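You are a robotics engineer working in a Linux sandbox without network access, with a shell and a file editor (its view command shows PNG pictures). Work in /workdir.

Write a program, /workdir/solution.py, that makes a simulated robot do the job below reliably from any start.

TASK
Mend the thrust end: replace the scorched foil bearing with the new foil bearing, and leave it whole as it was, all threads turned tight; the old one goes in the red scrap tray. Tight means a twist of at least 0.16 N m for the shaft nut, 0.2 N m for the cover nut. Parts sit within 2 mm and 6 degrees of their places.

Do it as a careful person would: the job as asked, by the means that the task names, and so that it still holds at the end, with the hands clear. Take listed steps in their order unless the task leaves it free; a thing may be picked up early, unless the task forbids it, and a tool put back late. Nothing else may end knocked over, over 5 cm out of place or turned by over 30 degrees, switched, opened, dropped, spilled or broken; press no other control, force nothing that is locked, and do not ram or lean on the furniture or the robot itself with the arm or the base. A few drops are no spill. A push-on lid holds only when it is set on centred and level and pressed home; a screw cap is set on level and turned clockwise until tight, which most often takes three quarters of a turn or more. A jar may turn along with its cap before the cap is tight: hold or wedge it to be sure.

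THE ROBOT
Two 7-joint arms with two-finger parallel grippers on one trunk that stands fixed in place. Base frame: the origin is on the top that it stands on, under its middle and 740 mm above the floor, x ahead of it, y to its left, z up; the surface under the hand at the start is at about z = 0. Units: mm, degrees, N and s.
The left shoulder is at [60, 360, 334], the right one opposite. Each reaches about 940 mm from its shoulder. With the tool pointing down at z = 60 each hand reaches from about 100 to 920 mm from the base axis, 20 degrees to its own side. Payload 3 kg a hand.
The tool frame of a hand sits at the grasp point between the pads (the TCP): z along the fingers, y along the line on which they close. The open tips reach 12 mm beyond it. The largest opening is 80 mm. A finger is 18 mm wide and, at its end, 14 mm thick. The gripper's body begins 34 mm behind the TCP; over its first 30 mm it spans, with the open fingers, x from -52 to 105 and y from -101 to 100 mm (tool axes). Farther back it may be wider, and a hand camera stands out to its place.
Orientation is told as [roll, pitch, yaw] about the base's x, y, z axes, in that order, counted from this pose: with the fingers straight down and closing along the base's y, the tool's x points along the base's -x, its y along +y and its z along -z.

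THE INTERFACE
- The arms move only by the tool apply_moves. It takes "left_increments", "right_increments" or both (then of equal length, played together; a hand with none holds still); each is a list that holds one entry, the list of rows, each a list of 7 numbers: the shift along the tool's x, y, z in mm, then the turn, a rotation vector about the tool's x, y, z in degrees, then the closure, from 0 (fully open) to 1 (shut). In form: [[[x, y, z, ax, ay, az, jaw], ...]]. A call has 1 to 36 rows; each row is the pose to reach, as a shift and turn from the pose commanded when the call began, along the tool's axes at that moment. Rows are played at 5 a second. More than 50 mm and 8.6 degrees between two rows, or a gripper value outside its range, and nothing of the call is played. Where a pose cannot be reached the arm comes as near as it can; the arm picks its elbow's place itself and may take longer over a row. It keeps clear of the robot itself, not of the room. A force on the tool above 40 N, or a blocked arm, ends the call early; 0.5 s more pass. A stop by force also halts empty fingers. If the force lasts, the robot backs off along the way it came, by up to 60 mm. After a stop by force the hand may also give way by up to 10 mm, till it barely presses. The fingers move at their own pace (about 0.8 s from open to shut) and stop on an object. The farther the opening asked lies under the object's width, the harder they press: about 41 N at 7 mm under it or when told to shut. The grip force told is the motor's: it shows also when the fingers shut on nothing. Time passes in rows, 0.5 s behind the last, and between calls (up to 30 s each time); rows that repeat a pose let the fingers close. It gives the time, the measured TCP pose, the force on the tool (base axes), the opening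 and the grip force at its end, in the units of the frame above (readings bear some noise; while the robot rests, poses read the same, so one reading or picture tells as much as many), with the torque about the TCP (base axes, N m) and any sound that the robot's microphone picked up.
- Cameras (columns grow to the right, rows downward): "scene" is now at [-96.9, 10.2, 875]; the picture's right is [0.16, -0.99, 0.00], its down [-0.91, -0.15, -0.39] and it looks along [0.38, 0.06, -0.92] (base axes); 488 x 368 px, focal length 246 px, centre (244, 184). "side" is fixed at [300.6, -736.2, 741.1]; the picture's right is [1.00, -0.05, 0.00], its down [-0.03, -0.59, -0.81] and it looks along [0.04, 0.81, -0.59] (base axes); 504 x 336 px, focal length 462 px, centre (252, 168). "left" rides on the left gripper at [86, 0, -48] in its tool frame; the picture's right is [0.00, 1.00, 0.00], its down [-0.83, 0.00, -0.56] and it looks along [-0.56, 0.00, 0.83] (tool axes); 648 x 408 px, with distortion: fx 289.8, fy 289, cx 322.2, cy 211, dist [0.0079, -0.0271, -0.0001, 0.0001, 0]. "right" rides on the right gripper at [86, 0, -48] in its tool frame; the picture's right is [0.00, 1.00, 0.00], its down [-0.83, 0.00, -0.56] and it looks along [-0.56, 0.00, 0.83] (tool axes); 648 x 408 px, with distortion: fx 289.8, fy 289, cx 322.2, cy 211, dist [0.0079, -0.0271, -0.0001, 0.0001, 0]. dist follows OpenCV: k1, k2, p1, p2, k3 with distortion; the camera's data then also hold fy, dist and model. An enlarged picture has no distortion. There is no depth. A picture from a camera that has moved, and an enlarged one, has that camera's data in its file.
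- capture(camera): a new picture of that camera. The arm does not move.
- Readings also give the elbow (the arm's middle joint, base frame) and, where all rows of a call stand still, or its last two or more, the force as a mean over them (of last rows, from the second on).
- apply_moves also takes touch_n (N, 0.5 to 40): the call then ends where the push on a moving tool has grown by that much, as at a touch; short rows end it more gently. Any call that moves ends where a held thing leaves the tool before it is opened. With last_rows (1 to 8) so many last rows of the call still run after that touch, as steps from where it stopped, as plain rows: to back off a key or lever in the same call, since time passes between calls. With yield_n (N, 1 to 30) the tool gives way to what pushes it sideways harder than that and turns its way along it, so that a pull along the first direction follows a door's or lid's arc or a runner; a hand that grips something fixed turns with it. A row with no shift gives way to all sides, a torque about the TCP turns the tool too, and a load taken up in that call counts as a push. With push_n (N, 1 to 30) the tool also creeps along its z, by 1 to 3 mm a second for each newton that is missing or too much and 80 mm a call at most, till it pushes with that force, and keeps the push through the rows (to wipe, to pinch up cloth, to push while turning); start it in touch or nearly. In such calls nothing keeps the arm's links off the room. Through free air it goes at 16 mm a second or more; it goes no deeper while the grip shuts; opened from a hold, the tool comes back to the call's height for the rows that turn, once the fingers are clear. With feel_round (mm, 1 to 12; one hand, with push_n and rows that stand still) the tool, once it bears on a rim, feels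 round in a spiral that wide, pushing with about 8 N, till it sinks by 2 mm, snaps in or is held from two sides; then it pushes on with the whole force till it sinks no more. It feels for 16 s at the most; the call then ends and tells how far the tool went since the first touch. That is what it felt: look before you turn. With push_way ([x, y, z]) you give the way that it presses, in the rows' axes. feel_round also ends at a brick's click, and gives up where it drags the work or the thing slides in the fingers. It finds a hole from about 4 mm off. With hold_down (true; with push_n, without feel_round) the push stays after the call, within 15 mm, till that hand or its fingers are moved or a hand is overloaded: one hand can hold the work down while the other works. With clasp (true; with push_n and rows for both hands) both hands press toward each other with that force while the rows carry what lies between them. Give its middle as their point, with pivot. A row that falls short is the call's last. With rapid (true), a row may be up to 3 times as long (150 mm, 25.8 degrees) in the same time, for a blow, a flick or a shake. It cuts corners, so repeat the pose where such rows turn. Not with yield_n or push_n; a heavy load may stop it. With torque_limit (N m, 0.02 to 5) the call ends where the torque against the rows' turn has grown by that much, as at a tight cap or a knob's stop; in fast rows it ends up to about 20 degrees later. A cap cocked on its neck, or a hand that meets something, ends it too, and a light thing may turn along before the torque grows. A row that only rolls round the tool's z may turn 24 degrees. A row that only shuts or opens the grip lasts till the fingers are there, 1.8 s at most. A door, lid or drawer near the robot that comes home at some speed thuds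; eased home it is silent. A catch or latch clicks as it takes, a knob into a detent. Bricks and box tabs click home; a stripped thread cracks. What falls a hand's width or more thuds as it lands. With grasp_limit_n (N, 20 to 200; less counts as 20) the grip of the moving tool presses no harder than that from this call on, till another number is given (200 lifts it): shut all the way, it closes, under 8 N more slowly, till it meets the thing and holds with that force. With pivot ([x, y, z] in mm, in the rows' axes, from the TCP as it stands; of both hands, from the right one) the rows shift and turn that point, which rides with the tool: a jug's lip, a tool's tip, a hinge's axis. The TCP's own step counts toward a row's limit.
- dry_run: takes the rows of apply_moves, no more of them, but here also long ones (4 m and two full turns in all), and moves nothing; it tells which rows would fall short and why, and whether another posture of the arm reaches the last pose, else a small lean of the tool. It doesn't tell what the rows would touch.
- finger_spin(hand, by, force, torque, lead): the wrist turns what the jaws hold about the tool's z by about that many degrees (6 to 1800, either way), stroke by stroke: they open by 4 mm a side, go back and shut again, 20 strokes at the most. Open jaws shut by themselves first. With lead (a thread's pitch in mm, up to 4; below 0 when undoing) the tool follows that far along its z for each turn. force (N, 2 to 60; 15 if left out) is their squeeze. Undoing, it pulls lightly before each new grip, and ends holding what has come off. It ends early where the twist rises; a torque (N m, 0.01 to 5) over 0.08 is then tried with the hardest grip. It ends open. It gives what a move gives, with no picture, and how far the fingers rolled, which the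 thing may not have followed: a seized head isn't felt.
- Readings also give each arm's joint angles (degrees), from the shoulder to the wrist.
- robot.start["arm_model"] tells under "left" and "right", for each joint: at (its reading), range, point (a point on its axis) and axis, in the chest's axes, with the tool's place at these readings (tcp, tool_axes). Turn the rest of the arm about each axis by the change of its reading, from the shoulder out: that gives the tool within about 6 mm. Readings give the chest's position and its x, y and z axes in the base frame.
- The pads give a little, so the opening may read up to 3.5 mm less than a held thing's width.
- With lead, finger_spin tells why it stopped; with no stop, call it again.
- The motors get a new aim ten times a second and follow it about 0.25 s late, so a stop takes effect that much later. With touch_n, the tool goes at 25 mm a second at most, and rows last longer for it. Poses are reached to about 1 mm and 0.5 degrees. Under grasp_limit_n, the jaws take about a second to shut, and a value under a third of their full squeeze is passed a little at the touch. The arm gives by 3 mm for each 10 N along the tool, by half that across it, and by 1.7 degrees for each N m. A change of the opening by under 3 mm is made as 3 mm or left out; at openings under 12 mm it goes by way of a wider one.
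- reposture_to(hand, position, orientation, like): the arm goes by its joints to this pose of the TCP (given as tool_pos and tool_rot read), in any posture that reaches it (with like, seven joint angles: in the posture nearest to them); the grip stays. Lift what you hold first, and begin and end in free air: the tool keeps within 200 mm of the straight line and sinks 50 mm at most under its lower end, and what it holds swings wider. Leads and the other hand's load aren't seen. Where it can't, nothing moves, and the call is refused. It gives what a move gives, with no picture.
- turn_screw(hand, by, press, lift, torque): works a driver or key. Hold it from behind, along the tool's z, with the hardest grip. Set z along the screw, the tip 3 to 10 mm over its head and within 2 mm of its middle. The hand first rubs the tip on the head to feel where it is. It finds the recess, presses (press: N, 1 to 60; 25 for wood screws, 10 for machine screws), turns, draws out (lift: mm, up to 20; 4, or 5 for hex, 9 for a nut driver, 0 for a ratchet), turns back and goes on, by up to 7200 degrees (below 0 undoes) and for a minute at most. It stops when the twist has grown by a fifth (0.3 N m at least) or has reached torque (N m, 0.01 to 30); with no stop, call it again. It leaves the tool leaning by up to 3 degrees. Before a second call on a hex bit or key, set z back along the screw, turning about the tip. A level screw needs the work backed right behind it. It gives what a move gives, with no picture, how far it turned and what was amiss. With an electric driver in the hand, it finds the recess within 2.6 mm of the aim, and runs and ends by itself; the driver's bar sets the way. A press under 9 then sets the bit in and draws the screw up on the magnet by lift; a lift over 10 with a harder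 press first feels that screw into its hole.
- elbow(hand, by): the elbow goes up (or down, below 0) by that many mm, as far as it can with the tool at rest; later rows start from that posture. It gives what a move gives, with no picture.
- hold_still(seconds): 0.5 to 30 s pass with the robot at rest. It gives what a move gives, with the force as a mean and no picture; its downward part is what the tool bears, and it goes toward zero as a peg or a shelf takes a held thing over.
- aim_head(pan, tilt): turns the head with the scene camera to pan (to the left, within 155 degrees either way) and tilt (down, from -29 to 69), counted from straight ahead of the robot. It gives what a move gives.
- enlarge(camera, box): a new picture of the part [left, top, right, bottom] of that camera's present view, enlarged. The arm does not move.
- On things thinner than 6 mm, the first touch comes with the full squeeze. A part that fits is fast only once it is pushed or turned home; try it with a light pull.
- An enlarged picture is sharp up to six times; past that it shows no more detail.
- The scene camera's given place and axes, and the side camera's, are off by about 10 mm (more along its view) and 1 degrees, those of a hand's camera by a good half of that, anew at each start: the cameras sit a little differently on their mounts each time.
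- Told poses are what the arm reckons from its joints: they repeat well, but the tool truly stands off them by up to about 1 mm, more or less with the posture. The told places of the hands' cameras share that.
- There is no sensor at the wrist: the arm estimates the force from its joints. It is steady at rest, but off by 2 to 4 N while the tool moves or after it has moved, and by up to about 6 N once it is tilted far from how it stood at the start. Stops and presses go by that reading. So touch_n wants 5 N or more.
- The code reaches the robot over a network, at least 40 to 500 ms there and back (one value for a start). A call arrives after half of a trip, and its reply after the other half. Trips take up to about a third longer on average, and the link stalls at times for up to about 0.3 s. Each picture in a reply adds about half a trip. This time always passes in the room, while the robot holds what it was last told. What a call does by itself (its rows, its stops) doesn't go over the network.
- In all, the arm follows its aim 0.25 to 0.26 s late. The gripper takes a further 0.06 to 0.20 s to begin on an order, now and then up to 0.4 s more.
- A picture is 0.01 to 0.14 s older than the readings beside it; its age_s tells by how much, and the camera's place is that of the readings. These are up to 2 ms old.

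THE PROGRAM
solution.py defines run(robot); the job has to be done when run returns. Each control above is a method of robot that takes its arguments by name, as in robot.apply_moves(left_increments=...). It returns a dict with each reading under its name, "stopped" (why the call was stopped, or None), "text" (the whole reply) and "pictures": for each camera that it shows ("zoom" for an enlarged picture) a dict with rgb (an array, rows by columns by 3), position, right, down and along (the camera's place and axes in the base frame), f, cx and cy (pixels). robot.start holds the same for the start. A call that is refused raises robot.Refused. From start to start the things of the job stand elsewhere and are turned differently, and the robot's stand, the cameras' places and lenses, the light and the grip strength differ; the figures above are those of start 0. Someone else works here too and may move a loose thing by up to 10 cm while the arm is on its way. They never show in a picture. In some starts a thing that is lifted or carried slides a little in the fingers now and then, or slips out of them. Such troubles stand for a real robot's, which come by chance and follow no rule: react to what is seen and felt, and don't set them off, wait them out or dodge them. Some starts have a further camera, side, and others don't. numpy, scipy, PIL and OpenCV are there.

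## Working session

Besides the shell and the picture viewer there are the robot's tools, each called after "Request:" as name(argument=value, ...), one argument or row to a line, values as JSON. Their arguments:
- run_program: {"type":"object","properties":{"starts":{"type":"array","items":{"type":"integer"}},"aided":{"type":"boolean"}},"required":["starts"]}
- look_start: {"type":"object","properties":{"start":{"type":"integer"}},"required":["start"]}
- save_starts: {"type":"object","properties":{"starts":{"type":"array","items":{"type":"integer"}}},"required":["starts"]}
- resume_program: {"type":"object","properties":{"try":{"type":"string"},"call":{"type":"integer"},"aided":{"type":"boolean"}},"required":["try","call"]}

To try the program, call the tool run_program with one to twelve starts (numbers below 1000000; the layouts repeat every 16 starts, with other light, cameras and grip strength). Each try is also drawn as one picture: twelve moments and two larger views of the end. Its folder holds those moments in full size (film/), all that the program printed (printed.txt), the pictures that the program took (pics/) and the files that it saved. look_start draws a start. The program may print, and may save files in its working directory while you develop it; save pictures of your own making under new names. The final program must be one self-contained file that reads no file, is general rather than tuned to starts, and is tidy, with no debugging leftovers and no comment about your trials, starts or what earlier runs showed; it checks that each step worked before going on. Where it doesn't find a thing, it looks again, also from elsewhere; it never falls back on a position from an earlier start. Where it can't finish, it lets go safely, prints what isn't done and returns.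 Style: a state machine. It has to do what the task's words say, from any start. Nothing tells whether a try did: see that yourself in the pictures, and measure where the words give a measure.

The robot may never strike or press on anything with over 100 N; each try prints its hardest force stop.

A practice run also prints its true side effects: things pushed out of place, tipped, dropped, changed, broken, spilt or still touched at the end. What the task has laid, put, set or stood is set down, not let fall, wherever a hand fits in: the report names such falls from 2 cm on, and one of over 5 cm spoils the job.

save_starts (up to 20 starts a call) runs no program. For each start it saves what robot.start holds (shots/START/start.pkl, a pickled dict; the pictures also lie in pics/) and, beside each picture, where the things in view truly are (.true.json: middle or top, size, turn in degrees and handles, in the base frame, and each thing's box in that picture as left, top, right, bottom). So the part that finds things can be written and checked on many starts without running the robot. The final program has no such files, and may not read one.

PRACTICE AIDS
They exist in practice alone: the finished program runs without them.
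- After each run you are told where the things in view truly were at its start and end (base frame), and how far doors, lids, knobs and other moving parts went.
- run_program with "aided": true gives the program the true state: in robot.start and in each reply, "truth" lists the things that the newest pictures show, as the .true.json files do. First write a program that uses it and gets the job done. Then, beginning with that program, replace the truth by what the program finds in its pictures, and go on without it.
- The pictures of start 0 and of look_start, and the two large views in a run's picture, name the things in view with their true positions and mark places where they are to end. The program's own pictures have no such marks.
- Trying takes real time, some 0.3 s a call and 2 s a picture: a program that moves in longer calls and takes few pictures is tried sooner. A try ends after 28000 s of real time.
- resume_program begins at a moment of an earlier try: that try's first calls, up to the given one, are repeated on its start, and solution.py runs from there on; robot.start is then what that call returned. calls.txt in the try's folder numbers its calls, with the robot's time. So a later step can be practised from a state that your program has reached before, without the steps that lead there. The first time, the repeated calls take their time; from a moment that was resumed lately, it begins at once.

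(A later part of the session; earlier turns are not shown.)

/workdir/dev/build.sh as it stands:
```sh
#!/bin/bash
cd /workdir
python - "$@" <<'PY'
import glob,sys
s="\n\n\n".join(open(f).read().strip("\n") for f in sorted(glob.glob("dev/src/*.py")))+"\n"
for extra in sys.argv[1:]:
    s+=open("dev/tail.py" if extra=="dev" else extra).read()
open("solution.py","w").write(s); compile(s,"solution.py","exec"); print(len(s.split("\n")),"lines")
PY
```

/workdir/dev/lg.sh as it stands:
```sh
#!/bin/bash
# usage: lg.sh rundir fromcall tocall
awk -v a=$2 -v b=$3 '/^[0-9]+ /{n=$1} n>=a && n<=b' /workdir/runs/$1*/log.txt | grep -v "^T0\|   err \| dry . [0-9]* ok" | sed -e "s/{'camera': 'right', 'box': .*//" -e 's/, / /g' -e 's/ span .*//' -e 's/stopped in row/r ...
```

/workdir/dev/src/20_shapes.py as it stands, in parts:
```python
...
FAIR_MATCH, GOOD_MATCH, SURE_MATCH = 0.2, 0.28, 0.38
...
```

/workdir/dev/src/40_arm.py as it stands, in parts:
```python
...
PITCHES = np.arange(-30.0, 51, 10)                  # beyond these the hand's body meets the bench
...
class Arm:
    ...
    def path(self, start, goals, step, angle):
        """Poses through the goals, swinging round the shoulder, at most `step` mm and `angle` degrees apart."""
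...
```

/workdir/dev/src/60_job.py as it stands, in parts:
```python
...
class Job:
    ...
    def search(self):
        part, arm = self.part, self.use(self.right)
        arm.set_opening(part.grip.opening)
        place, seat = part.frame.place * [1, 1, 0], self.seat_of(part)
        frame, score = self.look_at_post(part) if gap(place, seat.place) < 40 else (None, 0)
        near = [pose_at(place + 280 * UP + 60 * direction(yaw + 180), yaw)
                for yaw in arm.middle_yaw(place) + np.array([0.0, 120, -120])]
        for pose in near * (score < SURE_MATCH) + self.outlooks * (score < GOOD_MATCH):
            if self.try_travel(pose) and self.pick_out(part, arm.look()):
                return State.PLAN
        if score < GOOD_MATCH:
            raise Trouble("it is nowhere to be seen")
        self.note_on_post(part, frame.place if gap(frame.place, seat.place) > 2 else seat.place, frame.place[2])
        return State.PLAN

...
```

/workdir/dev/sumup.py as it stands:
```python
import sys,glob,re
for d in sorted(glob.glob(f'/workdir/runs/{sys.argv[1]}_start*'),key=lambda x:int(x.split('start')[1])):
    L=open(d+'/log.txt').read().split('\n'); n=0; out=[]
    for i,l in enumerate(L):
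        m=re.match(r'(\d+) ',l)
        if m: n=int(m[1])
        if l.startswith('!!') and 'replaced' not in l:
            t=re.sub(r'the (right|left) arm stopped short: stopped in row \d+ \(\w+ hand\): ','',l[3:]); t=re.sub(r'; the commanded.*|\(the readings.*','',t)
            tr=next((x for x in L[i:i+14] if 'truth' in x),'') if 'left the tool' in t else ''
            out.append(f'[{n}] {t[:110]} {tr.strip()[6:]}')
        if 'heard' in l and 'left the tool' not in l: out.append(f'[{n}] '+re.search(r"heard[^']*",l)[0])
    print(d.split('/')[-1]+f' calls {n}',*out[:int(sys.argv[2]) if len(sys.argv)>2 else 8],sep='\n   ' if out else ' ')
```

Request:
run_program(
  starts=[0,3,4,6],
  aided=true,
)

```text
start 0: the program ran to its end; ended at 428 s after 213 calls; force stops 0; side effects: none; picture: runs/021_start0/film.png
truly, at the start (base frame, mm): new foil bearing middle [301.0, -140.0, 15.0], turned 56.0 degrees; thrust cover middle [260.0, -30.0, 110.0], turned -90.0 degrees; cover nut middle [260.0, 23.0, 135.0], turned -90.0 degrees; cover nut middle [260.0, -83.0, 135.0], turned -90.0 degrees; thrust scrap top [205.0, 213.0, 4.0], turned -76.0 degrees; leaflet middle [552.0, 11.0, 133.0], turned -92.0 degrees
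truly, at the end (base frame, mm): new foil bearing middle [301.0, -140.0, 15.0], turned 56.0 degrees; thrust cover middle [349.0, -369.0, 40.0], turned -90.0 degrees; shaft nut middle [381.0, 80.0, 8.0], turned -103.0 degrees; cover nut middle [320.0, -230.0, 8.0], turned -7.0 degrees; cover nut middle [310.0, 110.0, 8.0], turned 84.0 degrees; scorched foil bearing middle [190.0, 218.0, 19.0], turned -143.0 degrees; thrust scrap top [205.0, 213.0, 4.0], turned -76.0 degrees; red scrap tray middle [205.0, 213.0, 18.0], turned -76.0 degrees; leaflet middle [552.0, 11.0, 133.0], turned -92.0 degrees
Traceback (most recent call last):
  File "solution.py", line 1596, in run
    try: job.run()
         ~~~~~~~^^
  File "solution.py", line 953, in run
    state = self.step(state)
  File "solution.py", line 1582, in _st
    return _step(s, state)
  File "solution.py", line 958, in step
    return getattr(self, state.name.lower())()
           ~~~~~~~~~~~~~~~~~~~~~~~~~~~~~~~~~^^
  File "solution.py", line 1118, in fetch
    pose = self.grasp_pose(part)
  File "solution.py", line 1307, in grasp_pose
    for pitches in [[0]] * (part.frame.tilt < 6) + [PITCHES]:
                   ~~~~~~^~~~~~~~~~~~~~~~~~~~~~~
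TypeError: can't multiply sequence by non-int of type 'numpy.bool'

t 427.7 real 499 calls 213

start 3: the program ran to its end; ended at 543 s after 225 calls; force stops 0; side effects: none; picture: runs/021_start3/film.png
truly, at the start (base frame, mm): new foil bearing middle [248.0, 129.0, 15.0], turned 146.0 degrees; thrust cover middle [260.0, -30.0, 110.0], turned -90.0 degrees; cover nut middle [260.0, 23.0, 135.0], turned -90.0 degrees; cover nut middle [260.0, -83.0, 135.0], turned -90.0 degrees; thrust scrap top [250.0, 290.0, 4.0], turned -90.0 degrees; leaflet middle [527.0, 80.0, 133.0], turned -105.0 degrees
truly, at the end (base frame, mm): new foil bearing middle [248.0, 129.0, 15.0], turned 146.0 degrees; thrust cover middle [100.0, 150.0, 40.0], turned -90.0 degrees; shaft nut middle [289.0, -181.0, 8.0], turned -3.0 degrees; cover nut middle [360.0, -260.0, 8.0], turned 104.0 degrees; cover nut middle [340.0, 100.0, 8.0], turned 125.0 degrees; scorched foil bearing middle [240.0, 287.0, 19.0], turned 176.0 degrees; thrust scrap top [250.0, 290.0, 4.0], turned -90.0 degrees; red scrap tray middle [250.0, 290.0, 18.0], turned -90.0 degrees; leaflet middle [527.0, 80.0, 133.0], turned -105.0 degrees
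Traceback (most recent call last):
  File "solution.py", line 1596, in run
    try: job.run()
         ~~~~~~~^^
  File "solution.py", line 953, in run
    state = self.step(state)
  File "solution.py", line 1582, in _st
    return _step(s, state)
  File "solution.py", line 958, in step
    return getattr(self, state.name.lower())()
           ~~~~~~~~~~~~~~~~~~~~~~~~~~~~~~~~~^^
  File "solution.py", line 1118, in fetch
    pose = self.grasp_pose(part)
  File "solution.py", line 1307, in grasp_pose
    for pitches in [[0]] * (part.frame.tilt < 6) + [PITCHES]:
                   ~~~~~~^~~~~~~~~~~~~~~~~~~~~~~
TypeError: can't multiply sequence by non-int of type 'numpy.bool'

t 542.7 real 588 calls 225

start 4: the program ran to its end; ended at 422 s after 210 calls; force stops 0; side effects: none; picture: runs/021_start4/film.png
truly, at the start (base frame, mm): new foil bearing middle [150.0, 51.0, 15.0], turned -27.0 degrees; thrust cover middle [310.0, 20.0, 110.0], turned -90.0 degrees; cover nut middle [310.0, 73.0, 135.0], turned -90.0 degrees; cover nut middle [310.0, -33.0, 135.0], turned -90.0 degrees; thrust scrap top [325.0, 202.0, 4.0], turned 55.0 degrees; leaflet middle [541.0, 5.0, 133.0], turned -86.0 degrees; red scrap tray middle [325.0, 202.0, 18.0], turned 55.0 degrees
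truly, at the end (base frame, mm): thrust runner middle [100.0, 150.0, 10.0], turned -90.0 degrees; thrust cover middle [340.0, -261.0, 40.0], turned -90.0 degrees; shaft nut middle [189.0, 131.0, 8.0], turned 80.0 degrees; cover nut middle [340.0, -129.0, 8.0], turned 24.0 degrees; cover nut middle [259.0, -119.0, 8.0], turned 5.0 degrees; scorched foil bearing middle [328.0, 203.0, 19.0], turned -140.0 degrees; thrust scrap top [325.0, 202.0, 4.0], turned 55.0 degrees; red scrap tray middle [325.0, 202.0, 18.0], turned 55.0 degrees; leaflet middle [541.0, 5.0, 133.0], turned -86.0 degrees
Traceback (most recent call last):
  File "solution.py", line 1596, in run
    try: job.run()
         ~~~~~~~^^
  File "solution.py", line 953, in run
    state = self.step(state)
  File "solution.py", line 1582, in _st
    return _step(s, state)
  File "solution.py", line 958, in step
    return getattr(self, state.name.lower())()
           ~~~~~~~~~~~~~~~~~~~~~~~~~~~~~~~~~^^
  File "solution.py", line 1118, in fetch
    pose = self.grasp_pose(part)
  File "solution.py", line 1307, in grasp_pose
    for pitches in [[0]] * (part.frame.tilt < 6) + [PITCHES]:
                   ~~~~~~^~~~~~~~~~~~~~~~~~~~~~~
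TypeError: can't multiply sequence by non-int of type 'numpy.bool'

t 422.2 real 492 calls 210

start 6: the program ran to its end; ended at 479 s after 213 calls; force stops 0; side effects: none; picture: runs/021_start6/film.png
truly, at the start (base frame, mm): new foil bearing middle [120.0, 21.0, 15.0], turned 111.0 degrees; thrust cover middle [260.0, -30.0, 110.0], turned -90.0 degrees; cover nut middle [260.0, 23.0, 135.0], turned -90.0 degrees; cover nut middle [260.0, -83.0, 135.0], turned -90.0 degrees; thrust scrap top [250.0, 290.0, 4.0], turned -90.0 degrees; leaflet middle [484.0, -113.0, 133.0], turned -102.0 degrees; red scrap tray middle [250.0, 290.0, 18.0], turned -90.0 degrees
truly, at the end (base frame, mm): new foil bearing middle [120.0, 21.0, 15.0], turned 111.0 degrees; thrust runner middle [300.0, -190.0, 10.0], turned 10.0 degrees; thrust cover middle [420.0, -501.0, 40.0], turned -90.0 degrees; shaft nut middle [320.0, 170.0, 8.0], turned 146.0 degrees; cover nut middle [180.0, 100.0, 8.0], turned 101.0 degrees; cover nut middle [260.0, 119.0, 8.0], turned 93.0 degrees; scorched foil bearing middle [252.0, 291.0, 19.0], turned 0.0 degrees; thrust scrap top [250.0, 290.0, 4.0], turned -90.0 degrees; red scrap tray middle [250.0, 290.0, 18.0], turned -90.0 degrees
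Traceback (most recent call last):
  File "solution.py", line 1596, in run
    try: job.run()
         ~~~~~~~^^
  File "solution.py", line 953, in run
    state = self.step(state)
  File "solution.py", line 1582, in _st
    return _step(s, state)
  File "solution.py", line 958, in step
    return getattr(self, state.name.lower())()
           ~~~~~~~~~~~~~~~~~~~~~~~~~~~~~~~~~^^
  File "solution.py", line 1118, in fetch
    pose = self.grasp_pose(part)
  File "solution.py", line 1307, in grasp_pose
    for pitches in [[0]] * (part.frame.tilt < 6) + [PITCHES]:
                   ~~~~~~^~~~~~~~~~~~~~~~~~~~~~~
TypeError: can't multiply sequence by non-int of type 'numpy.bool'

t 478.6 real 526 calls 213
```

```bash
cd /workdir; grep -n "\* (.*[<>].*)" dev/src/60_job.py; python - <<'E'
import sys; sys.path.insert(0,'dev'); from ed import *
sub(J,"for pitches in [[0]] * (part.frame.tilt < 6) + [PITCHES]:","for pitches in ([0], PITCHES) if part.frame.tilt < 6 else (PITCHES,):")
sub(J,"""        for pose in near * (score < SURE_MATCH) + self.outlooks * (score < GOOD_MATCH):
""","""        for pose in [] if score > SURE_MATCH else near if score > GOOD_MATCH else near + self.outlooks:
""")
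E
dev/build.sh dev; python dev/sumup.py 021 2; dev/lg.sh 021_start0 0 60 200 | head -90
```

```text
98:        fixture = frame.turned(180 * (frame.yaw > 0)) @ Frame(-self.cover.seat)
128:        for pose in near * (score < SURE_MATCH) + self.outlooks * (score < GOOD_MATCH):
406:            costs += abs((poses[:, 3] - part.frame.yaw + 90) % 180 - 90) * (part.frame.tilt < 6)
418:        for pitches in [[0]] * (part.frame.tilt < 6) + [PITCHES]:
1601 lines
021_start0 calls 213
   [213] Traceback (most recent call last): 
021_start3 calls 225
   [225] Traceback (most recent call last): 
021_start4 calls 210
   [210] Traceback (most recent call last): 
021_start6 calls 213
   [213] Traceback (most recent call last): 
== SURVEY t 0 real 0
1 t=7.0 l n=32 p [-80.3 881.5 500.0] [0.0 -0.1 60.1] F [1.7 -0.1 0.1] Tz -0.09 w 79.9 g 0.0 
3 t=9.5 r n=9 p [419.6 -300.0 420.4] [0.0 0.0 0.0] F [0.8 0.0 0.0] Tz -0.03 w 79.9 g 0.1 
4 capture {'camera': 'right'}
6 t=13.8 r n=18 p [420.3 -300.3 420.2] [0.1 0.0 100.0] F [2.5 -0.8 2.2] Tz 0.03 w 79.9 g 0.0 
7 capture {'camera': 'right'}
9 t=17.5 r n=15 p [560.1 -40.3 399.9] [0.1 0.2 179.9] F [1.3 0.6 -0.3] Tz 0.03 w 79.9 g 0.1 
10 capture {'camera': 'right'}
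12 t=20.1 r n=9 p [420.6 60.1 420.5] [-0.2 0.0 -170.0] F [0.7 2.9 0.0] Tz -0.02 w 79.9 g 0.0 
13 capture {'camera': 'right'}
15 t=27.6 r n=34 p [380.3 200.0 420.1] [0.0 0.0 -45.1] F [1.0 -1.5 -0.1] Tz 0.0 w 79.9 g 0.1 
16 capture {'camera': 'right'}
== CALIBRATE t 27.6 real 24
17 t=36.4 r n=24 p [253.0 -25.1 290.3] [0.1 0.0 105.1] F [-1.0 0.2 0.0] Tz -0.02 w 79.9 g 0.1 
18 enlarge 
 fit COVER [265.86 -21.49 70. ] yaw 90.2 tilt 0.0 score 0.42 moved [13.36 3.51 0. ] g9 0.8s
20 t=42.1 r n=21 p [265.7 -21.7 255.1] [0.0 -0.1 -126.2] F [1.2 2.2 0.2] Tz 0.02 w 79.9 g 0.1 
21 enlarge 
23 t=45.6 r n=14 p [265.7 -66.4 239.5] [-0.2 -0.1 163.7] F [0.0 0.3 0.0] Tz -0.1 w 79.9 g 0.0 
24 enlarge 
26 t=49.0 r n=13 p [266.0 -21.4 270.3] [0.1 0.1 103.9] F [0.9 1.6 -1.4] Tz -0.02 w 79.9 g 0.1 
27 enlarge 
29 t=52.3 r n=13 p [265.6 23.4 239.7] [-0.1 0.0 43.6] F [0.6 0.6 0.9] Tz 0.02 w 79.9 g 0.0 
30 enlarge 
32 t=55.8 r n=14 p [265.7 -21.0 240.3] [0.2 -0.2 -26.1] F [0.3 0.3 2.1] Tz 0.0 w 79.9 g 0.1 
33 enlarge 
35 t=60.4 r n=19 p [266.0 -46.9 209.8] [0.0 0.1 83.6] F [1.5 1.9 1.6] Tz -0.03 w 79.9 g 0.0 
36 enlarge 
 fit COVER [250.07 -30.54 70. ] yaw -89.8 tilt 0.0 score 0.37 moved [-15.79 -9.05 0. ] g1 0.1s
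 fit COVER_NUT [250.53 -84.2 128. ] yaw -89.8 tilt 0.0 score 0.48 moved [-15.5 -9.71 0. ] g1 0.0s
 fit COVER_NUT [249.32 22.94 128. ] yaw -89.8 tilt 0.0 score 0.53 moved [-16.37 -8.56 0. ] g1 0.1s
 fit COVER [255.53 -20.67 70. ] yaw -89.8 tilt 0.0 score 0.35 moved [-10.32 0.82 0. ] g1 0.1s
 fit COVER_NUT [256.04 -74.2 128. ] yaw -89.8 tilt 0.0 score 0.53 moved [-9.99 0.29 0. ] g1 0.0s
 fit COVER_NUT [254.32 33.59 128. ] yaw -89.8 tilt 0.0 score 0.43 moved [-11.37 2.08 0. ] g1 0.1s
 fit COVER [265.46 -21.63 70. ] yaw -89.8 tilt 0.0 score 0.38 moved [-0.39 -0.14 0. ] g1 0.1s
 fit COVER_NUT [266.03 -75.44 128. ] yaw -89.8 tilt 0.0 score 0.52 moved [ 0. -0.95 0. ] g1 0.1s
 fit COVER_NUT [264.81 32.2 128. ] yaw -89.8 tilt 0.0 score 0.48 moved [-0.88 0.69 0. ] g1 0.0s
 fit COVER [269.77 -31.27 70. ] yaw -89.8 tilt 0.0 score 0.35 moved [ 3.92 -9.78 0. ] g1 0.1s
 fit COVER_NUT [270.48 -85.23 128. ] yaw -89.8 tilt 0.0 score 0.48 moved [ 4.45 -10.74 0. ] g1 0.1s
 fit COVER_NUT [269.53 22.51 128. ] yaw -89.8 tilt 0.0 score 0.50 moved [ 3.85 -9. 0. ] g1 0.0s
 fit COVER [262.18 -39.21 70. ] yaw -89.8 tilt 0.0 score 0.35 moved [ -3.68 -17.72 0. ] g1 0.1s
 fit COVER_NUT [263.09 -93.31 128. ] yaw -89.8 tilt 0.0 score 0.43 moved [ -2.95 -18.82 0. ] g1 0.0s
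 fit COVER_NUT [261.92 14.62 128. ] yaw -89.8 tilt 0.0 score 0.54 moved [ -3.77 -16.89 0. ] g1 0.0s
 fit COVER [267.15 -23.69 70. ] yaw -89.8 tilt 0.0 score 0.35 moved [ 1.29 -2.19 0. ] g1 0.1s
 fit COVER_NUT [267.79 -77.58 128. ] yaw -89.8 tilt 0.0 score 0.47 moved [ 1.76 -3.09 0. ] g1 0.1s
 fit COVER_NUT [266.52 30.43 128. ] yaw -89.8 tilt 0.0 score 0.35 moved [ 0.84 -1.08 0. ] g1 0.0s
 fit COVER [259.7 -29.79 70. ] yaw -89.9 tilt 0.0 score 0.39 moved [-0.05 -0.11 0. ] g1 0.1s
 fit COVER_NUT [259.69 -82.74 128. ] yaw -89.9 tilt 0.0 score 0.50 moved [-0.14 -0.05 0. ] g1 0.0s
 fit COVER_NUT [259.48 23.4 128. ] yaw -89.9 tilt 0.0 score 0.56 moved [-0.19 0.09 0. ] g1 0.0s
 fit COVER [259.94 -29.83 70. ] yaw -89.9 tilt 0.0 score 0.39 moved [ 0.19 -0.14 0. ] g1 0.1s
 fit COVER_NUT [259.93 -82.67 128. ] yaw -89.9 tilt 0.0 score 0.55 moved [0.1 0.01 0. ] g1 0.0s
 fit COVER_NUT [259.72 23.09 128. ] yaw -89.9 tilt 0.0 score 0.45 moved [ 0.05 -0.22 0. ] g1 0.0s
 fit COVER [259.75 -29.63 70. ] yaw -89.9 tilt 0.0 score 0.39 moved [-0. 0.06 0. ] g1 0.1s
 fit COVER_NUT [259.8 -82.61 128. ] yaw -89.9 tilt 0.0 score 0.52 moved [-0.03 0.07 0. ] g1 0.0s
 fit COVER_NUT [259.58 23.68 128. ] yaw -89.9 tilt 0.0 score 0.50 moved [-0.09 0.36 0. ] g1 0.0s
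 fit COVER [259.8 -29.7 70. ] yaw -89.9 tilt 0.0 score 0.37 moved [ 0.05 -0.02 0. ] g1 0.1s
 fit COVER_NUT [259.93 -82.77 128. ] yaw -89.9 tilt 0.0 score 0.51 moved [ 0.1 -0.08 0. ] g1 0.0s
 fit COVER_NUT [260.01 23.4 128. ] yaw -89.9 tilt 0.0 score 0.51 moved [0.34 0.09 0. ] g1 0.0s
 fit COVER [259.87 -29.84 70. ] yaw -89.9 tilt 0.0 score 0.39 moved [ 0.13 -0.15 0. ] g1 0.1s
 fit COVER_NUT [259.91 -82.84 128. ] yaw -89.9 tilt 0.0 score 0.45 moved [ 0.08 -0.15 0. ] g1 0.0s
 fit COVER_NUT [259.97 23.41 128. ] yaw -89.9 tilt 0.0 score 0.56 moved [0.3 0.1 0. ] g1 0.0s
 fit COVER [259.69 -29.66 70. ] yaw -89.9 tilt 0.0 score 0.40 moved [-0.06 0.03 0. ] g1 0.1s
 fit COVER_NUT [259.8 -82.55 128. ] yaw -89.9 tilt 0.0 score 0.51 moved [-0.03 0.14 0. ] g1 0.0s
 fit COVER_NUT [259.49 23.56 128. ] yaw -89.9 tilt 0.0 score 0.37 moved [-0.18 0.25 0. ] g1 0.0s
 CAL [ 7.03 -4.68 -1.31 0.24 0.03 0.64] [259.76 -29.69 0. ] -89.95 miss 0.08
== MAP t 60.4 real 59
 fit NEW_BEARING [ 302.14 -139.99 0. ] yaw 0.0 tilt 0.0 score 0.52 moved [-0.36 0.01 0. ] g1 0.1s
== UNSCREW right cover nut t 60.4 real 66
37 t=68.7 r n=2 p [266.0 -46.9 209.8] [0.0 0.1 83.6] F [1.5 1.8 1.5] Tz -0.02 w 34.3 g 0.0 
38 t=72.3 r n=15 p [259.9 -82.4 167.2] [0.0 0.0 9.1] F [1.3 -1.1 0.4] Tz 0.03 w 34.3 g 0.3 
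39 enlarge 
 truth cover nut [260.0 23.0 135.0] [128.0 143.0] yaw -90.0 tilt 0
 truth cover nut [260.0 -83.0 135.0] [128.0 143.0] yaw -90.0 tilt 0
 fit COVER_NUT [259.78 -82.57 127.61] yaw -90.0 tilt 0.0 score 0.46 moved [-0. 0.12 0.39] g1 0.1s
40 t=73.4 r n=2 p [259.7 -82.6 165.0] [0.0 0.0 9.1] F [1.5 -0.3 0.4] Tz 0.12 w 34.3 g 0.1 
41 t=76.0 r n=10 {'touch_n': 8} p [259.7 -82.4 142.2] [0.0 0.0 9.1] F [2.5 -0.4 1.4] Tz 0.05 w 34.3 g 0.1 
44 t=77.7 r n=5 p [259.8 -82.3 142.2] [-0.1 -0.1 -50.7] F [0.9 0.5 -0.2] Tz 0.06 w 34.3 g 0.1 
45 t=81.4 r n=15 p [260.1 -82.7 142.7] [-0.1 0.0 -110.7] F [2.1 -1.2 1.3] Tz 0.03 w 25.2 g 41.2 
46 t=85.2 r n=15 p [260.0 -83.2 142.9] [0.2 0.1 -50.8] F [1.7 0.2 -0.3] Tz -0.08 w 34.0 g 0.1 
47 enlarge 
 truth cover nut [260.0 23.0 135.0] [128.0 143.0] yaw -90.0 tilt 0
 truth cover nut [260.0 -83.0 136.0] [129.0 144.0] yaw -150.0 tilt 0
 fit COVER_NUT [259.94 -82.58 128.48] yaw -90.0 tilt 0.0 score 0.43 moved [-0. 0.18 -0.03] g1 0.1s
48 t=89.2 r n=15 p [259.8 -82.9 143.8] [0.3 0.0 -110.7] F [2.6 0.1 -1.1] Tz -0.12 w 25.2 g 41.0 
49 t=92.9 r n=15 p [259.6 -82.8 143.8] [-0.1 -0.2 -50.9] F [0.4 1.3 -0.8] Tz 0.09 w 34.0 g 0.2 
50 enlarge 
 truth cover nut [260.0 23.0 135.0] [128.0 143.0] yaw -90.0 tilt 0
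 truth cover nut [260.0 -83.0 137.0] [130.0 145.0] yaw 150.0 tilt 0
 fit COVER_NUT [259.87 -82.64 129.34] yaw -90.0 tilt 0.0 score 0.45 moved [-0. 0.08 -0.03] g1 0.1s
51 t=96.9 r n=15 p [260.2 -82.6 144.6] [-0.1 -0.1 -110.8] F [1.4 -1.1 0.4] Tz -0.07 w 24.8 g 41.0 
```

Request:
run_program(
  starts=[0,1,2,3,6,8],
  aided=true,
)

```text
start 0: the program ran to its end; ended at 960 s after 545 calls; force stops 3, the hardest at 44 N; side effects: none; picture: runs/022_start0/film.png
truly, at the start (base frame, mm): new foil bearing middle [301.0, -140.0, 15.0], turned 56.0 degrees; thrust cover middle [260.0, -30.0, 110.0], turned -90.0 degrees; cover nut middle [260.0, 23.0, 135.0], turned -90.0 degrees; cover nut middle [260.0, -83.0, 135.0], turned -90.0 degrees; thrust scrap top [205.0, 213.0, 4.0], turned -76.0 degrees; leaflet middle [552.0, 11.0, 133.0], turned -92.0 degrees
truly, at the end (base frame, mm): new foil bearing middle [260.0, -29.0, 69.0], turned 56.0 degrees; thrust cover middle [261.0, -30.0, 110.0], turned -90.0 degrees; cover nut middle [260.0, 23.0, 136.0], turned -52.0 degrees; cover nut middle [260.0, -83.0, 136.0], turned 145.0 degrees; scorched foil bearing middle [190.0, 218.0, 19.0], turned -149.0 degrees; thrust scrap top [205.0, 213.0, 4.0], turned -76.0 degrees; leaflet middle [552.0, 11.0, 133.0], turned -92.0 degrees; red scrap tray middle [205.0, 213.0, 18.0], turned -76.0 degrees; size fifty lip seal middle [75.0, -230.0, 5.0], turned -79.0 degrees
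seat (new bearing): the force on the tool passed its limit at 44 N
tighten (shaft nut): the force on the tool passed its limit at 40 N
tighten (left cover nut): the force on the tool passed its limit at 40 N
The bearing is replaced and all threads are tight.
t 960.0 real 1142 calls 545

start 1: the program ran to its end; ended at 944 s after 456 calls; force stops 0; side effects: none; picture: runs/022_start1/film.png
truly, at the start (base frame, mm): new foil bearing middle [155.0, 93.0, 15.0], turned -50.0 degrees; thrust cover middle [310.0, 20.0, 110.0], turned -90.0 degrees; cover nut middle [310.0, 73.0, 135.0], turned -90.0 degrees; cover nut middle [310.0, -33.0, 135.0], turned -90.0 degrees; thrust scrap top [300.0, 340.0, 4.0], turned -90.0 degrees; leaflet middle [616.0, 35.0, 133.0], turned -94.0 degrees; red scrap tray middle [300.0, 340.0, 18.0], turned -90.0 degrees
truly, at the end (base frame, mm): new foil bearing middle [310.0, 20.0, 69.0], turned -60.0 degrees; thrust cover middle [311.0, 20.0, 110.0], turned -90.0 degrees; cover nut middle [310.0, 73.0, 136.0], turned 150.0 degrees; cover nut middle [310.0, -33.0, 135.0], turned -65.0 degrees; scorched foil bearing middle [300.0, 339.0, 19.0], turned -80.0 degrees; thrust scrap top [300.0, 340.0, 4.0], turned -90.0 degrees; leaflet middle [616.0, 35.0, 133.0], turned -94.0 degrees; size fifty lip seal middle [125.0, -180.0, 5.0], turned -79.0 degrees; red scrap tray middle [300.0, 340.0, 18.0], turned -90.0 degrees
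lift_off (runner): the held thing left the tool
fetch (shaft nut): the arm was blocked
fetch (shaft nut): the arm was blocked
The bearing is replaced and all threads are tight.
t 944.0 real 1079 calls 456

start 2: the program ran to its end; ended at 980 s after 489 calls; force stops 3, the hardest at 40 N; side effects: none; picture: runs/022_start2/film.png
truly, at the start (base frame, mm): new foil bearing middle [117.0, 48.0, 15.0], turned -20.0 degrees; thrust cover middle [260.0, -30.0, 110.0], turned -90.0 degrees; cover nut middle [260.0, 23.0, 135.0], turned -90.0 degrees; cover nut middle [260.0, -83.0, 135.0], turned -90.0 degrees; thrust scrap top [250.0, 290.0, 4.0], turned -90.0 degrees; leaflet middle [549.0, -28.0, 133.0], turned -94.0 degrees
truly, at the end (base frame, mm): new foil bearing middle [260.0, -30.0, 69.0], turned -60.0 degrees; thrust cover middle [260.0, -30.0, 110.0], turned -90.0 degrees; cover nut middle [260.0, 23.0, 136.0], turned -36.0 degrees; cover nut middle [260.0, -83.0, 135.0], turned 25.0 degrees; scorched foil bearing middle [250.0, 289.0, 19.0], turned -1.0 degrees; thrust scrap top [250.0, 290.0, 4.0], turned -90.0 degrees; leaflet middle [549.0, -28.0, 133.0], turned -94.0 degrees; size fifty lip seal middle [75.0, -230.0, 5.0], turned -79.0 degrees; red scrap tray middle [250.0, 290.0, 18.0], turned -90.0 degrees
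stow (left cover nut): the force on the tool passed its limit at 40 N
stow (left cover nut): the force on the tool passed its limit at 40 N
stow (left cover nut): the force on the tool passed its limit at 40 N
The bearing is replaced and all threads are tight.
t 979.9 real 1145 calls 489

start 3: the program ran to its end; ended at 1198 s after 503 calls; force stops 0; side effects: none; picture: runs/022_start3/film.png
truly, at the start (base frame, mm): new foil bearing middle [248.0, 129.0, 15.0], turned 146.0 degrees; thrust cover middle [260.0, -30.0, 110.0], turned -90.0 degrees; cover nut middle [260.0, 23.0, 135.0], turned -90.0 degrees; cover nut middle [260.0, -83.0, 135.0], turned -90.0 degrees; thrust scrap top [250.0, 290.0, 4.0], turned -90.0 degrees; leaflet middle [527.0, 80.0, 133.0], turned -105.0 degrees
truly, at the end (base frame, mm): new foil bearing middle [260.0, -30.0, 69.0], turned 136.0 degrees; thrust cover middle [260.0, -31.0, 110.0], turned 90.0 degrees; cover nut middle [260.0, 23.0, 136.0], turned 64.0 degrees; cover nut middle [260.0, -83.0, 136.0], turned -157.0 degrees; scorched foil bearing middle [240.0, 285.0, 19.0], turned -9.0 degrees; thrust scrap top [250.0, 290.0, 4.0], turned -90.0 degrees; leaflet middle [527.0, 80.0, 133.0], turned -105.0 degrees; size fifty lip seal middle [75.0, -230.0, 5.0], turned -79.0 degrees; red scrap tray middle [250.0, 290.0, 18.0], turned -90.0 degrees
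stow (shaft nut): the held thing left the tool
The bearing is replaced and all threads are tight.
t 1198.1 real 1285 calls 503

start 6: the program ran to its end; ended at 962 s after 522 calls; force stops 0; side effects: shim45 was pushed out of place; picture: runs/022_start6/film.png
truly, at the start (base frame, mm): new foil bearing middle [120.0, 21.0, 15.0], turned 111.0 degrees; thrust cover middle [260.0, -30.0, 110.0], turned -90.0 degrees; cover nut middle [260.0, 23.0, 135.0], turned -90.0 degrees; cover nut middle [260.0, -83.0, 135.0], turned -90.0 degrees; thrust scrap top [250.0, 290.0, 4.0], turned -90.0 degrees; leaflet middle [484.0, -113.0, 133.0], turned -102.0 degrees; red scrap tray middle [250.0, 290.0, 18.0], turned -90.0 degrees
truly, at the end (base frame, mm): 
stow (left cover nut): the held thing left the tool
seat (cover): the held thing left the tool
the cover is not where it was
fetch (cover): neither hand can get at it
fetch (cover): neither hand can get at it
fetch (cover): neither hand can get at it
fetch (cover): neither hand can get at it
fetch (cover): neither hand can get at it
Not done: the cover is lying loose; the right cover nut is lying loose; the left cover nut is lying loose.
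t 961.5 real 1102 calls 522

start 8: the program ran to its end; ended at 809 s after 492 calls; force stops 5, the hardest at 88 N; side effects: none; picture: runs/022_start8/film.png
truly, at the start (base frame, mm): new foil bearing middle [255.0, -188.0, 15.0], turned 33.0 degrees; thrust cover middle [260.0, -30.0, 110.0], turned -90.0 degrees; cover nut middle [260.0, 23.0, 135.0], turned -90.0 degrees; cover nut middle [260.0, -83.0, 135.0], turned -90.0 degrees; thrust scrap top [250.0, 290.0, 4.0], turned -90.0 degrees; leaflet middle [561.0, -31.0, 133.0], turned -86.0 degrees
truly, at the end (base frame, mm): new foil bearing middle [260.0, -30.0, 69.0], turned 45.0 degrees; thrust runner middle [260.0, -30.0, 94.0], turned -89.0 degrees; thrust cover middle [107.0, 119.0, 37.0], turned -67.0 degrees; shaft nut middle [260.0, -30.0, 112.0], turned 36.0 degrees; cover nut middle [230.0, 121.0, 8.0], turned 94.0 degrees; cover nut middle [311.0, 111.0, 8.0], turned 93.0 degrees; scorched foil bearing middle [252.0, 291.0, 19.0], turned -65.0 degrees; thrust scrap top [250.0, 290.0, 4.0], turned -90.0 degrees; red scrap tray middle [250.0, 290.0, 18.0], turned -90.0 degrees; size fifty lip seal middle [75.0, -230.0, 5.0], turned -79.0 degrees
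stow (cover): the held thing left the tool
fetch (cover): the force on the tool passed its limit at 88 N
fetch (cover): the force on the tool passed its limit at 41 N
fetch (cover): the force on the tool passed its limit at 74 N
fetch (cover): the force on the tool passed its limit at 40 N
the cover is not where it was
fetch (cover): the force on the tool passed its limit at 83 N
Not done: the cover is lying loose; the right cover nut is lying loose; the left cover nut is lying loose.
t 809.0 real 968 calls 492
```

```bash
cd /workdir
python dev/sumup.py 022 9 | cut -c1-190
```

```text
022_start0 calls 545
   [229] seat (new bearing): the force on the tool passed its limit at 44 N 
   [326] tighten (shaft nut): the force on the tool passed its limit at 40 N 
   [521] tighten (left cover nut): the force on the tool passed its limit at 40 N 
022_start1 calls 456
   [183] lift_off (runner): the held thing left the tool thrust runner [310.0, 20.0, 94.0] [84.0, 104.0] yaw -85.0 tilt 0
   [265] fetch (shaft nut): the arm was blocked 
   [281] fetch (shaft nut): the arm was blocked 
022_start2 calls 489
   [119] stow (left cover nut): the force on the tool passed its limit at 40 N 
   [126] stow (left cover nut): the force on the tool passed its limit at 40 N 
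   [133] stow (left cover nut): the force on the tool passed its limit at 40 N 
022_start3 calls 503
   [183] stow (shaft nut): the held thing left the tool shaft nut [260.0, -30.0, 119.0] [112.0, 127.0] yaw 151.0 tilt 0
022_start6 calls 522
   [116] stow (left cover nut): the held thing left the tool 
   [317] seat (cover): the held thing left the tool 
   [336] the cover is not where it was 
   [350] fetch (cover): neither hand can get at it 
   [369] fetch (cover): neither hand can get at it 
   [466] fetch (cover): neither hand can get at it 
   [493] fetch (cover): neither hand can get at it 
   [520] fetch (cover): neither hand can get at it 
   [520] Not done: the cover is lying loose; the right cover nut is lying loose; the left cover nut is lying loose. 
022_start8 calls 492
   [131] stow (cover): the held thing left the tool thrust cover [7.0, 156.0, 37.0] [-24.0, 99.0] yaw -109.0 tilt 134
   [344] fetch (cover): the force on the tool passed its limit at 88 N 
   [384] fetch (cover): the force on the tool passed its limit at 41 N 
   [420] fetch (cover): the force on the tool passed its limit at 74 N 
   [446] fetch (cover): the force on the tool passed its limit at 40 N 
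   [468] the cover is not where it was 
   [490] fetch (cover): the force on the tool passed its limit at 83 N 
   [490] Not done: the cover is lying loose; the right cover nut is lying loose; the left cover nut is lying loose. 
```

```bash
cd /workdir; dev/lg.sh 022_start8 122 146 210; echo; dev/lg.sh 022_start8 322 346 210
```

```text
122 enlarge 
 truth cover nut [230.0 121.0 8.0] [0.0 15.0] yaw 94.0 tilt 0
 truth cover nut [311.0 111.0 8.0] [0.0 15.0] yaw 93.0 tilt 0
 fit COVER_NUT [230.71 121.33 0. ] yaw -100.2 tilt 0.0 score 0.52 moved [0.93 1.1 0. ] g1 0.1s
== LIFT_OFF cover t 257.7 real 283
124 t=259.3 r n=2 p [230.2 120.1 64.1] [0.0 -0.1 -100.1] F [-2.8 0.6 -0.1] Tz -0.07 w 41.8 g 0.1 
125 t=265.3 r n=27 p [259.9 -29.8 168.8] [0.1 0.3 90.2] F [-1.8 0.5 -0.1] Tz 0.02 w 41.8 g 0.1 
126 enlarge 
 truth thrust cover [260.0 -30.0 110.0] [70.0 150.0] yaw -90.0 tilt 0
 truth cover nut [230.0 121.0 8.0] [0.0 15.0] yaw 94.0 tilt 0
 truth cover nut [311.0 111.0 8.0] [0.0 15.0] yaw 93.0 tilt 0
 fit COVER [259.9 -30.21 69.8 ] yaw -89.9 tilt 0.0 score 0.43 moved [-0. 0.25 0.2 ] g1 0.1s
127 t=268.3 r n=11 {'touch_n': 8} p [260.2 -29.5 142.9] [0.1 0.3 90.2] F [-0.8 1.4 0.7] Tz 0.13 w 41.8 g 0.0 
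128 t=269.7 r n=2 p [260.1 -29.5 143.0] [0.1 0.3 90.2] F [-0.5 1.9 0.6] Tz 0.15 w 25.7 g 44.9 
129 t=272.9 r n=13 p [260.1 -29.8 198.2] [0.1 0.3 90.2] F [-1.9 1.3 -2.3] Tz -0.08 w 26.0 g 44.7 
== STOW cover t 272.9 real 296
131 t=276.6 r n=17 p [100.0 150.3 132.7] [-0.2 0.1 90.0] F [-0.9 1.1 -0.3] Tz -0.05 w 0.0 g 28.0 ['row 16 the held thing left the tool
!! stow (cover): the held thing left the tool
== RECOVER cover t 276.6 real 300
132 t=277.7 r n=0 {'seconds': 0.5} p [100.0 150.2 132.6] [-0.1 0.0 90.0] F [-0.7 0.9 -0.5] Tz -0.03 w 0.0 g 27.7 
133 t=279.1 r n=2 p [100.0 150.2 132.6] [-0.1 0.0 90.0] F [-0.8 0.9 -0.6] Tz -0.03 w 41.5 g 0.1 
134 t=280.1 r n=2 p [100.1 150.3 133.6] [-0.1 0.0 90.0] F [-0.6 1.3 0.0] Tz -0.07 w 41.5 g 0.1 
== SEARCH cover t 280.1 real 302
135 t=281.1 r n=2 p [100.1 150.3 133.6] [-0.1 0.0 90.0] F [-0.6 1.4 0.0] Tz -0.08 w 41.5 g 0.0 
137 t=283.9 r n=10 p [138.9 104.4 280.0] [0.0 -0.3 130.5] F [-3.6 0.5 -0.6] Tz -0.13 w 41.5 g 0.0 
138 capture {'camera': 'right'}
 truth thrust cover [7.0 156.0 37.0] [-24.0 99.0] yaw -109.0 tilt 134
 truth cover nut [230.0 121.0 8.0] [0.0 15.0] yaw 94.0 tilt 0
 truth cover nut [311.0 111.0 8.0] [0.0 15.0] yaw 93.0 tilt 0
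 hints [ 20. 150. 0.] [ 80. 280. 0.] [ 65. 460. 0.] [177.5 52.5 8. ]
139 enlarge 
 truth thrust cover [7.0 156.0 37.0] [-24.0 99.0] yaw -109.0 tilt 134
 truth cover nut [230.0 121.0 8.0] [0.0 15.0] yaw 94.0 tilt 0
 truth cover nut [311.0 111.0 8.0] [0.0 15.0] yaw 93.0 tilt 0
 fit COVER [ 28.04 136.27 65.74] yaw -112.9 tilt 135.0 score 0.35 moved [ 8.04 -13.73 65.74] g117 1.6s
140 enlarge 
 truth thrust cover [7.0 156.0 37.0] [-24.0 99.0] yaw -109.0 tilt 134
 truth cover nut [230.0 121.0 8.0] [0.0 15.0] yaw 94.0 tilt 0
 truth cover nut [311.0 111.0 8.0] [0.0 15.0] yaw 93.0 tilt 0
 fit COVER [ 48.08 313.78 65.74] yaw 22.6 tilt 135.0 score 0.21 moved [-31.92 33.78 65.74] g117 1.6s
141 enlarge 
 truth thrust cover [7.0 156.0 37.0] [-24.0 99.0] yaw -109.0 tilt 134
 truth cover nut [230.0 121.0 8.0] [0.0 15.0] yaw 94.0 tilt 0
 truth cover nut [311.0 111.0 8.0] [0.0 15.0] yaw 93.0 tilt 0
 fit COVER [ 28.28 479.55 33.47] yaw 104.1 tilt 88.0 score 0.28 moved [-36.72 19.55 33.47] g117 1.6s
142 enlarge 
 truth thrust cover [7.0 156.0 37.0] [-24.0 99.0] yaw -109.0 tilt 134
 truth cover nut [230.0 121.0 8.0] [0.0 15.0] yaw 94.0 tilt 0
 truth cover nut [311.0 111.0 8.0] [0.0 15.0] yaw 93.0 tilt 0
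 fit COVER [212.24 40.78 73.74] yaw -134.0 tilt 135.0 score 0.19 moved [ 34.74 -11.72 65.74] g117 1.3s
143 dry r 11 right hand would fall short: row 8 (row 8: the arm would meet the robot's body; short by 5.0 mm and 3.0 degrees; another posture of the arm reaches the last pose)
 fit COVER [ 28.01 136.18 65.74] yaw -113.0 tilt 135.0 score 0.35 moved [ 22.46 -17.25 65.74] g117 1.8s
== UNSCREW shaft nut t 283.9 real 321
144 t=294.1 r n=2 p [138.9 104.4 279.9] [0.0 -0.3 130.5] F [-3.9 0.4 -0.6] Tz -0.14 w 33.5 g 0.0 
145 t=298.8 r n=20 p [260.4 -30.0 143.5] [0.0 -0.1 14.0] F [-1.8 0.2 0.6] Tz -0.01 w 33.5 g 0.1 
146 enlarge 
 truth shaft nut [260.0 -30.0 112.0] [104.0 119.0] yaw -90.0 tilt 0
 fit SHAFT_NUT [260.04 -29.8 103.78] yaw -89.9 tilt 0.0 score 0.42 moved [-0. 0.43 0.22] g1 0.1s

322 dry r 17 right hand would fall short: row 16 17 (row 16: the arm would meet the robot's body; short by 39.0 mm and 0.0 degrees; no clear posture reaches the last pose from here; it does with the tool turned
323 dry r 17 right hand would fall short: row 11 16 17 (row 11: the arm would meet the robot's body; short by 20.0 mm and 5.0 degrees; no clear posture reaches the last pose from here; it does with the tool tur
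324 dry r 16 right hand would fall short: row 10 (row 10: the arm would meet the robot's body; short by 7.0 mm and 2.0 degrees; another posture of the arm reaches the last pose)
325 dry r 20 right hand would fall short: row 11 12 13 14 15 16 17 18 19 20 (row 11: the arm would meet the other arm; short by 8.0 mm and 3.0 degrees; no clear posture reaches the last pose from here; it
326 dry r 16 right hand would fall short: row 12 (row 12: the arm would meet the robot's body; short by 41.0 mm and 13.0 degrees; another posture of the arm reaches the last pose)
327 dry r 16 right hand would fall short: row 9 15 16 (row 9: the arm would meet the robot's body; short by 11.0 mm and 3.0 degrees; no clear posture reaches the last pose from here; it does with the tool turne
328 dry r 18 right hand would fall short: row 13 14 15 16 17 18 (row 13: the arm would meet the robot's body; short by 18.0 mm and 6.0 degrees; no clear posture reaches the last pose from here; it does with t
329 dry r 17 right hand would fall short: row 11 16 17 (row 11: the arm would meet the robot's body; short by 10.0 mm and 3.0 degrees; no clear posture reaches the last pose from here; it does with the tool tur
330 dry r 18 right hand would fall short: row 13 14 15 16 17 18 (row 13: the arm would meet the robot's body; short by 19.0 mm and 6.0 degrees; another posture of the arm reaches the last pose)
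331 dry r 28 right hand would fall short: row 17 19 20 21 22 23 24 25 26 27 28 (row 17: the arm would meet the robot's body; short by 9.0 mm and 6.0 degrees; no clear posture reaches the last pose from h
332 dry r 17 right hand would fall short: row 10 11 12 13 14 15 16 17 (row 10: the arm would meet the robot's body; short by 41.0 mm and 10.0 degrees; no clear posture reaches the last pose from here; it do
333 dry r 20 right hand would fall short: row 11 12 13 14 15 16 17 18 19 20 (row 11: the arm would meet the other arm; short by 26.0 mm and 11.0 degrees; no clear posture reaches the last pose from here; 
334 dry r 16 right hand would fall short: row 11 16 (row 11: the arm would meet the robot's body; short by 47.0 mm and 14.0 degrees; another posture of the arm reaches the last pose)
335 dry r 17 right hand would fall short: row 11 16 17 (row 11: the arm would meet the robot's body; short by 34.0 mm and 8.0 degrees; no clear posture reaches the last pose from here; it does with the tool tur
336 dry r 17 right hand would fall short: row 10 11 12 13 14 15 16 17 (row 10: the arm would meet the other arm; short by 33.0 mm and 4.0 degrees; no clear posture reaches the last pose from here; it does w
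337 dry r 17 right hand would fall short: row 16 17 (row 16: the arm would meet the robot's body; short by 20.0 mm and 0.0 degrees; no clear posture reaches the last pose from here; it does with the tool turned
338 dry r 16 right hand would fall short: row 11 16 (row 11: the arm would meet the robot's body; short by 46.0 mm and 12.0 degrees; no clear posture reaches the last pose from here; it does with the tool turne
339 dry r 17 right hand would fall short: row 10 11 12 13 14 15 16 17 (row 10: the arm would meet the robot's body; short by 22.0 mm and 5.0 degrees; no clear posture reaches the last pose from here; it doe
340 dry r 28 right hand would fall short: row 18 21 22 23 24 25 26 27 28 (row 18: the arm would meet the robot's body; short by 17.0 mm and 13.0 degrees; no clear posture reaches the last pose from here; i
342 t=611.7 r n=24 p [-13.0 167.9 110.5] [0.1 10.4 122.7] F [-0.7 0.8 -0.5] Tz 0.04 w 41.9 g 0.0 
343 enlarge 
 truth thrust cover [7.0 156.0 37.0] [-24.0 99.0] yaw -109.0 tilt 134
 truth cover nut [230.0 121.0 8.0] [0.0 15.0] yaw 94.0 tilt 0
 truth cover nut [311.0 111.0 8.0] [0.0 15.0] yaw 93.0 tilt 0
 fit COVER [ 30. 136.11 65.74] yaw -108.9 tilt 135.0 score 0.31 moved [ 1.99 -0.07 0. ] g1 0.1s
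344 t=614.1 r n=7 p [-12.6 167.0 88.9] [0.3 9.6 126.5] F [-3.1 0.2 -1.4] Tz 0.09 w 41.9 g 0.0 ['row 7 the force on the tool passed its limit at 88 N (the readings are from after the stop)
!! fetch (cover): the force on the tool passed its limit at 88 N
== RECOVER cover t 614.1 real 706
345 t=615.2 r n=0 {'seconds': 0.5} p [-12.7 167.0 89.1] [0.3 9.6 126.5] F [-3.0 0.2 -1.5] Tz 0.1 w 41.9 g 0.0 
346 t=616.4 r n=2 p [-12.7 167.0 89.1] [0.3 9.6 126.5] F [-3.2 0.3 -1.5] Tz 0.08 w 47.9 g 0.0 
```

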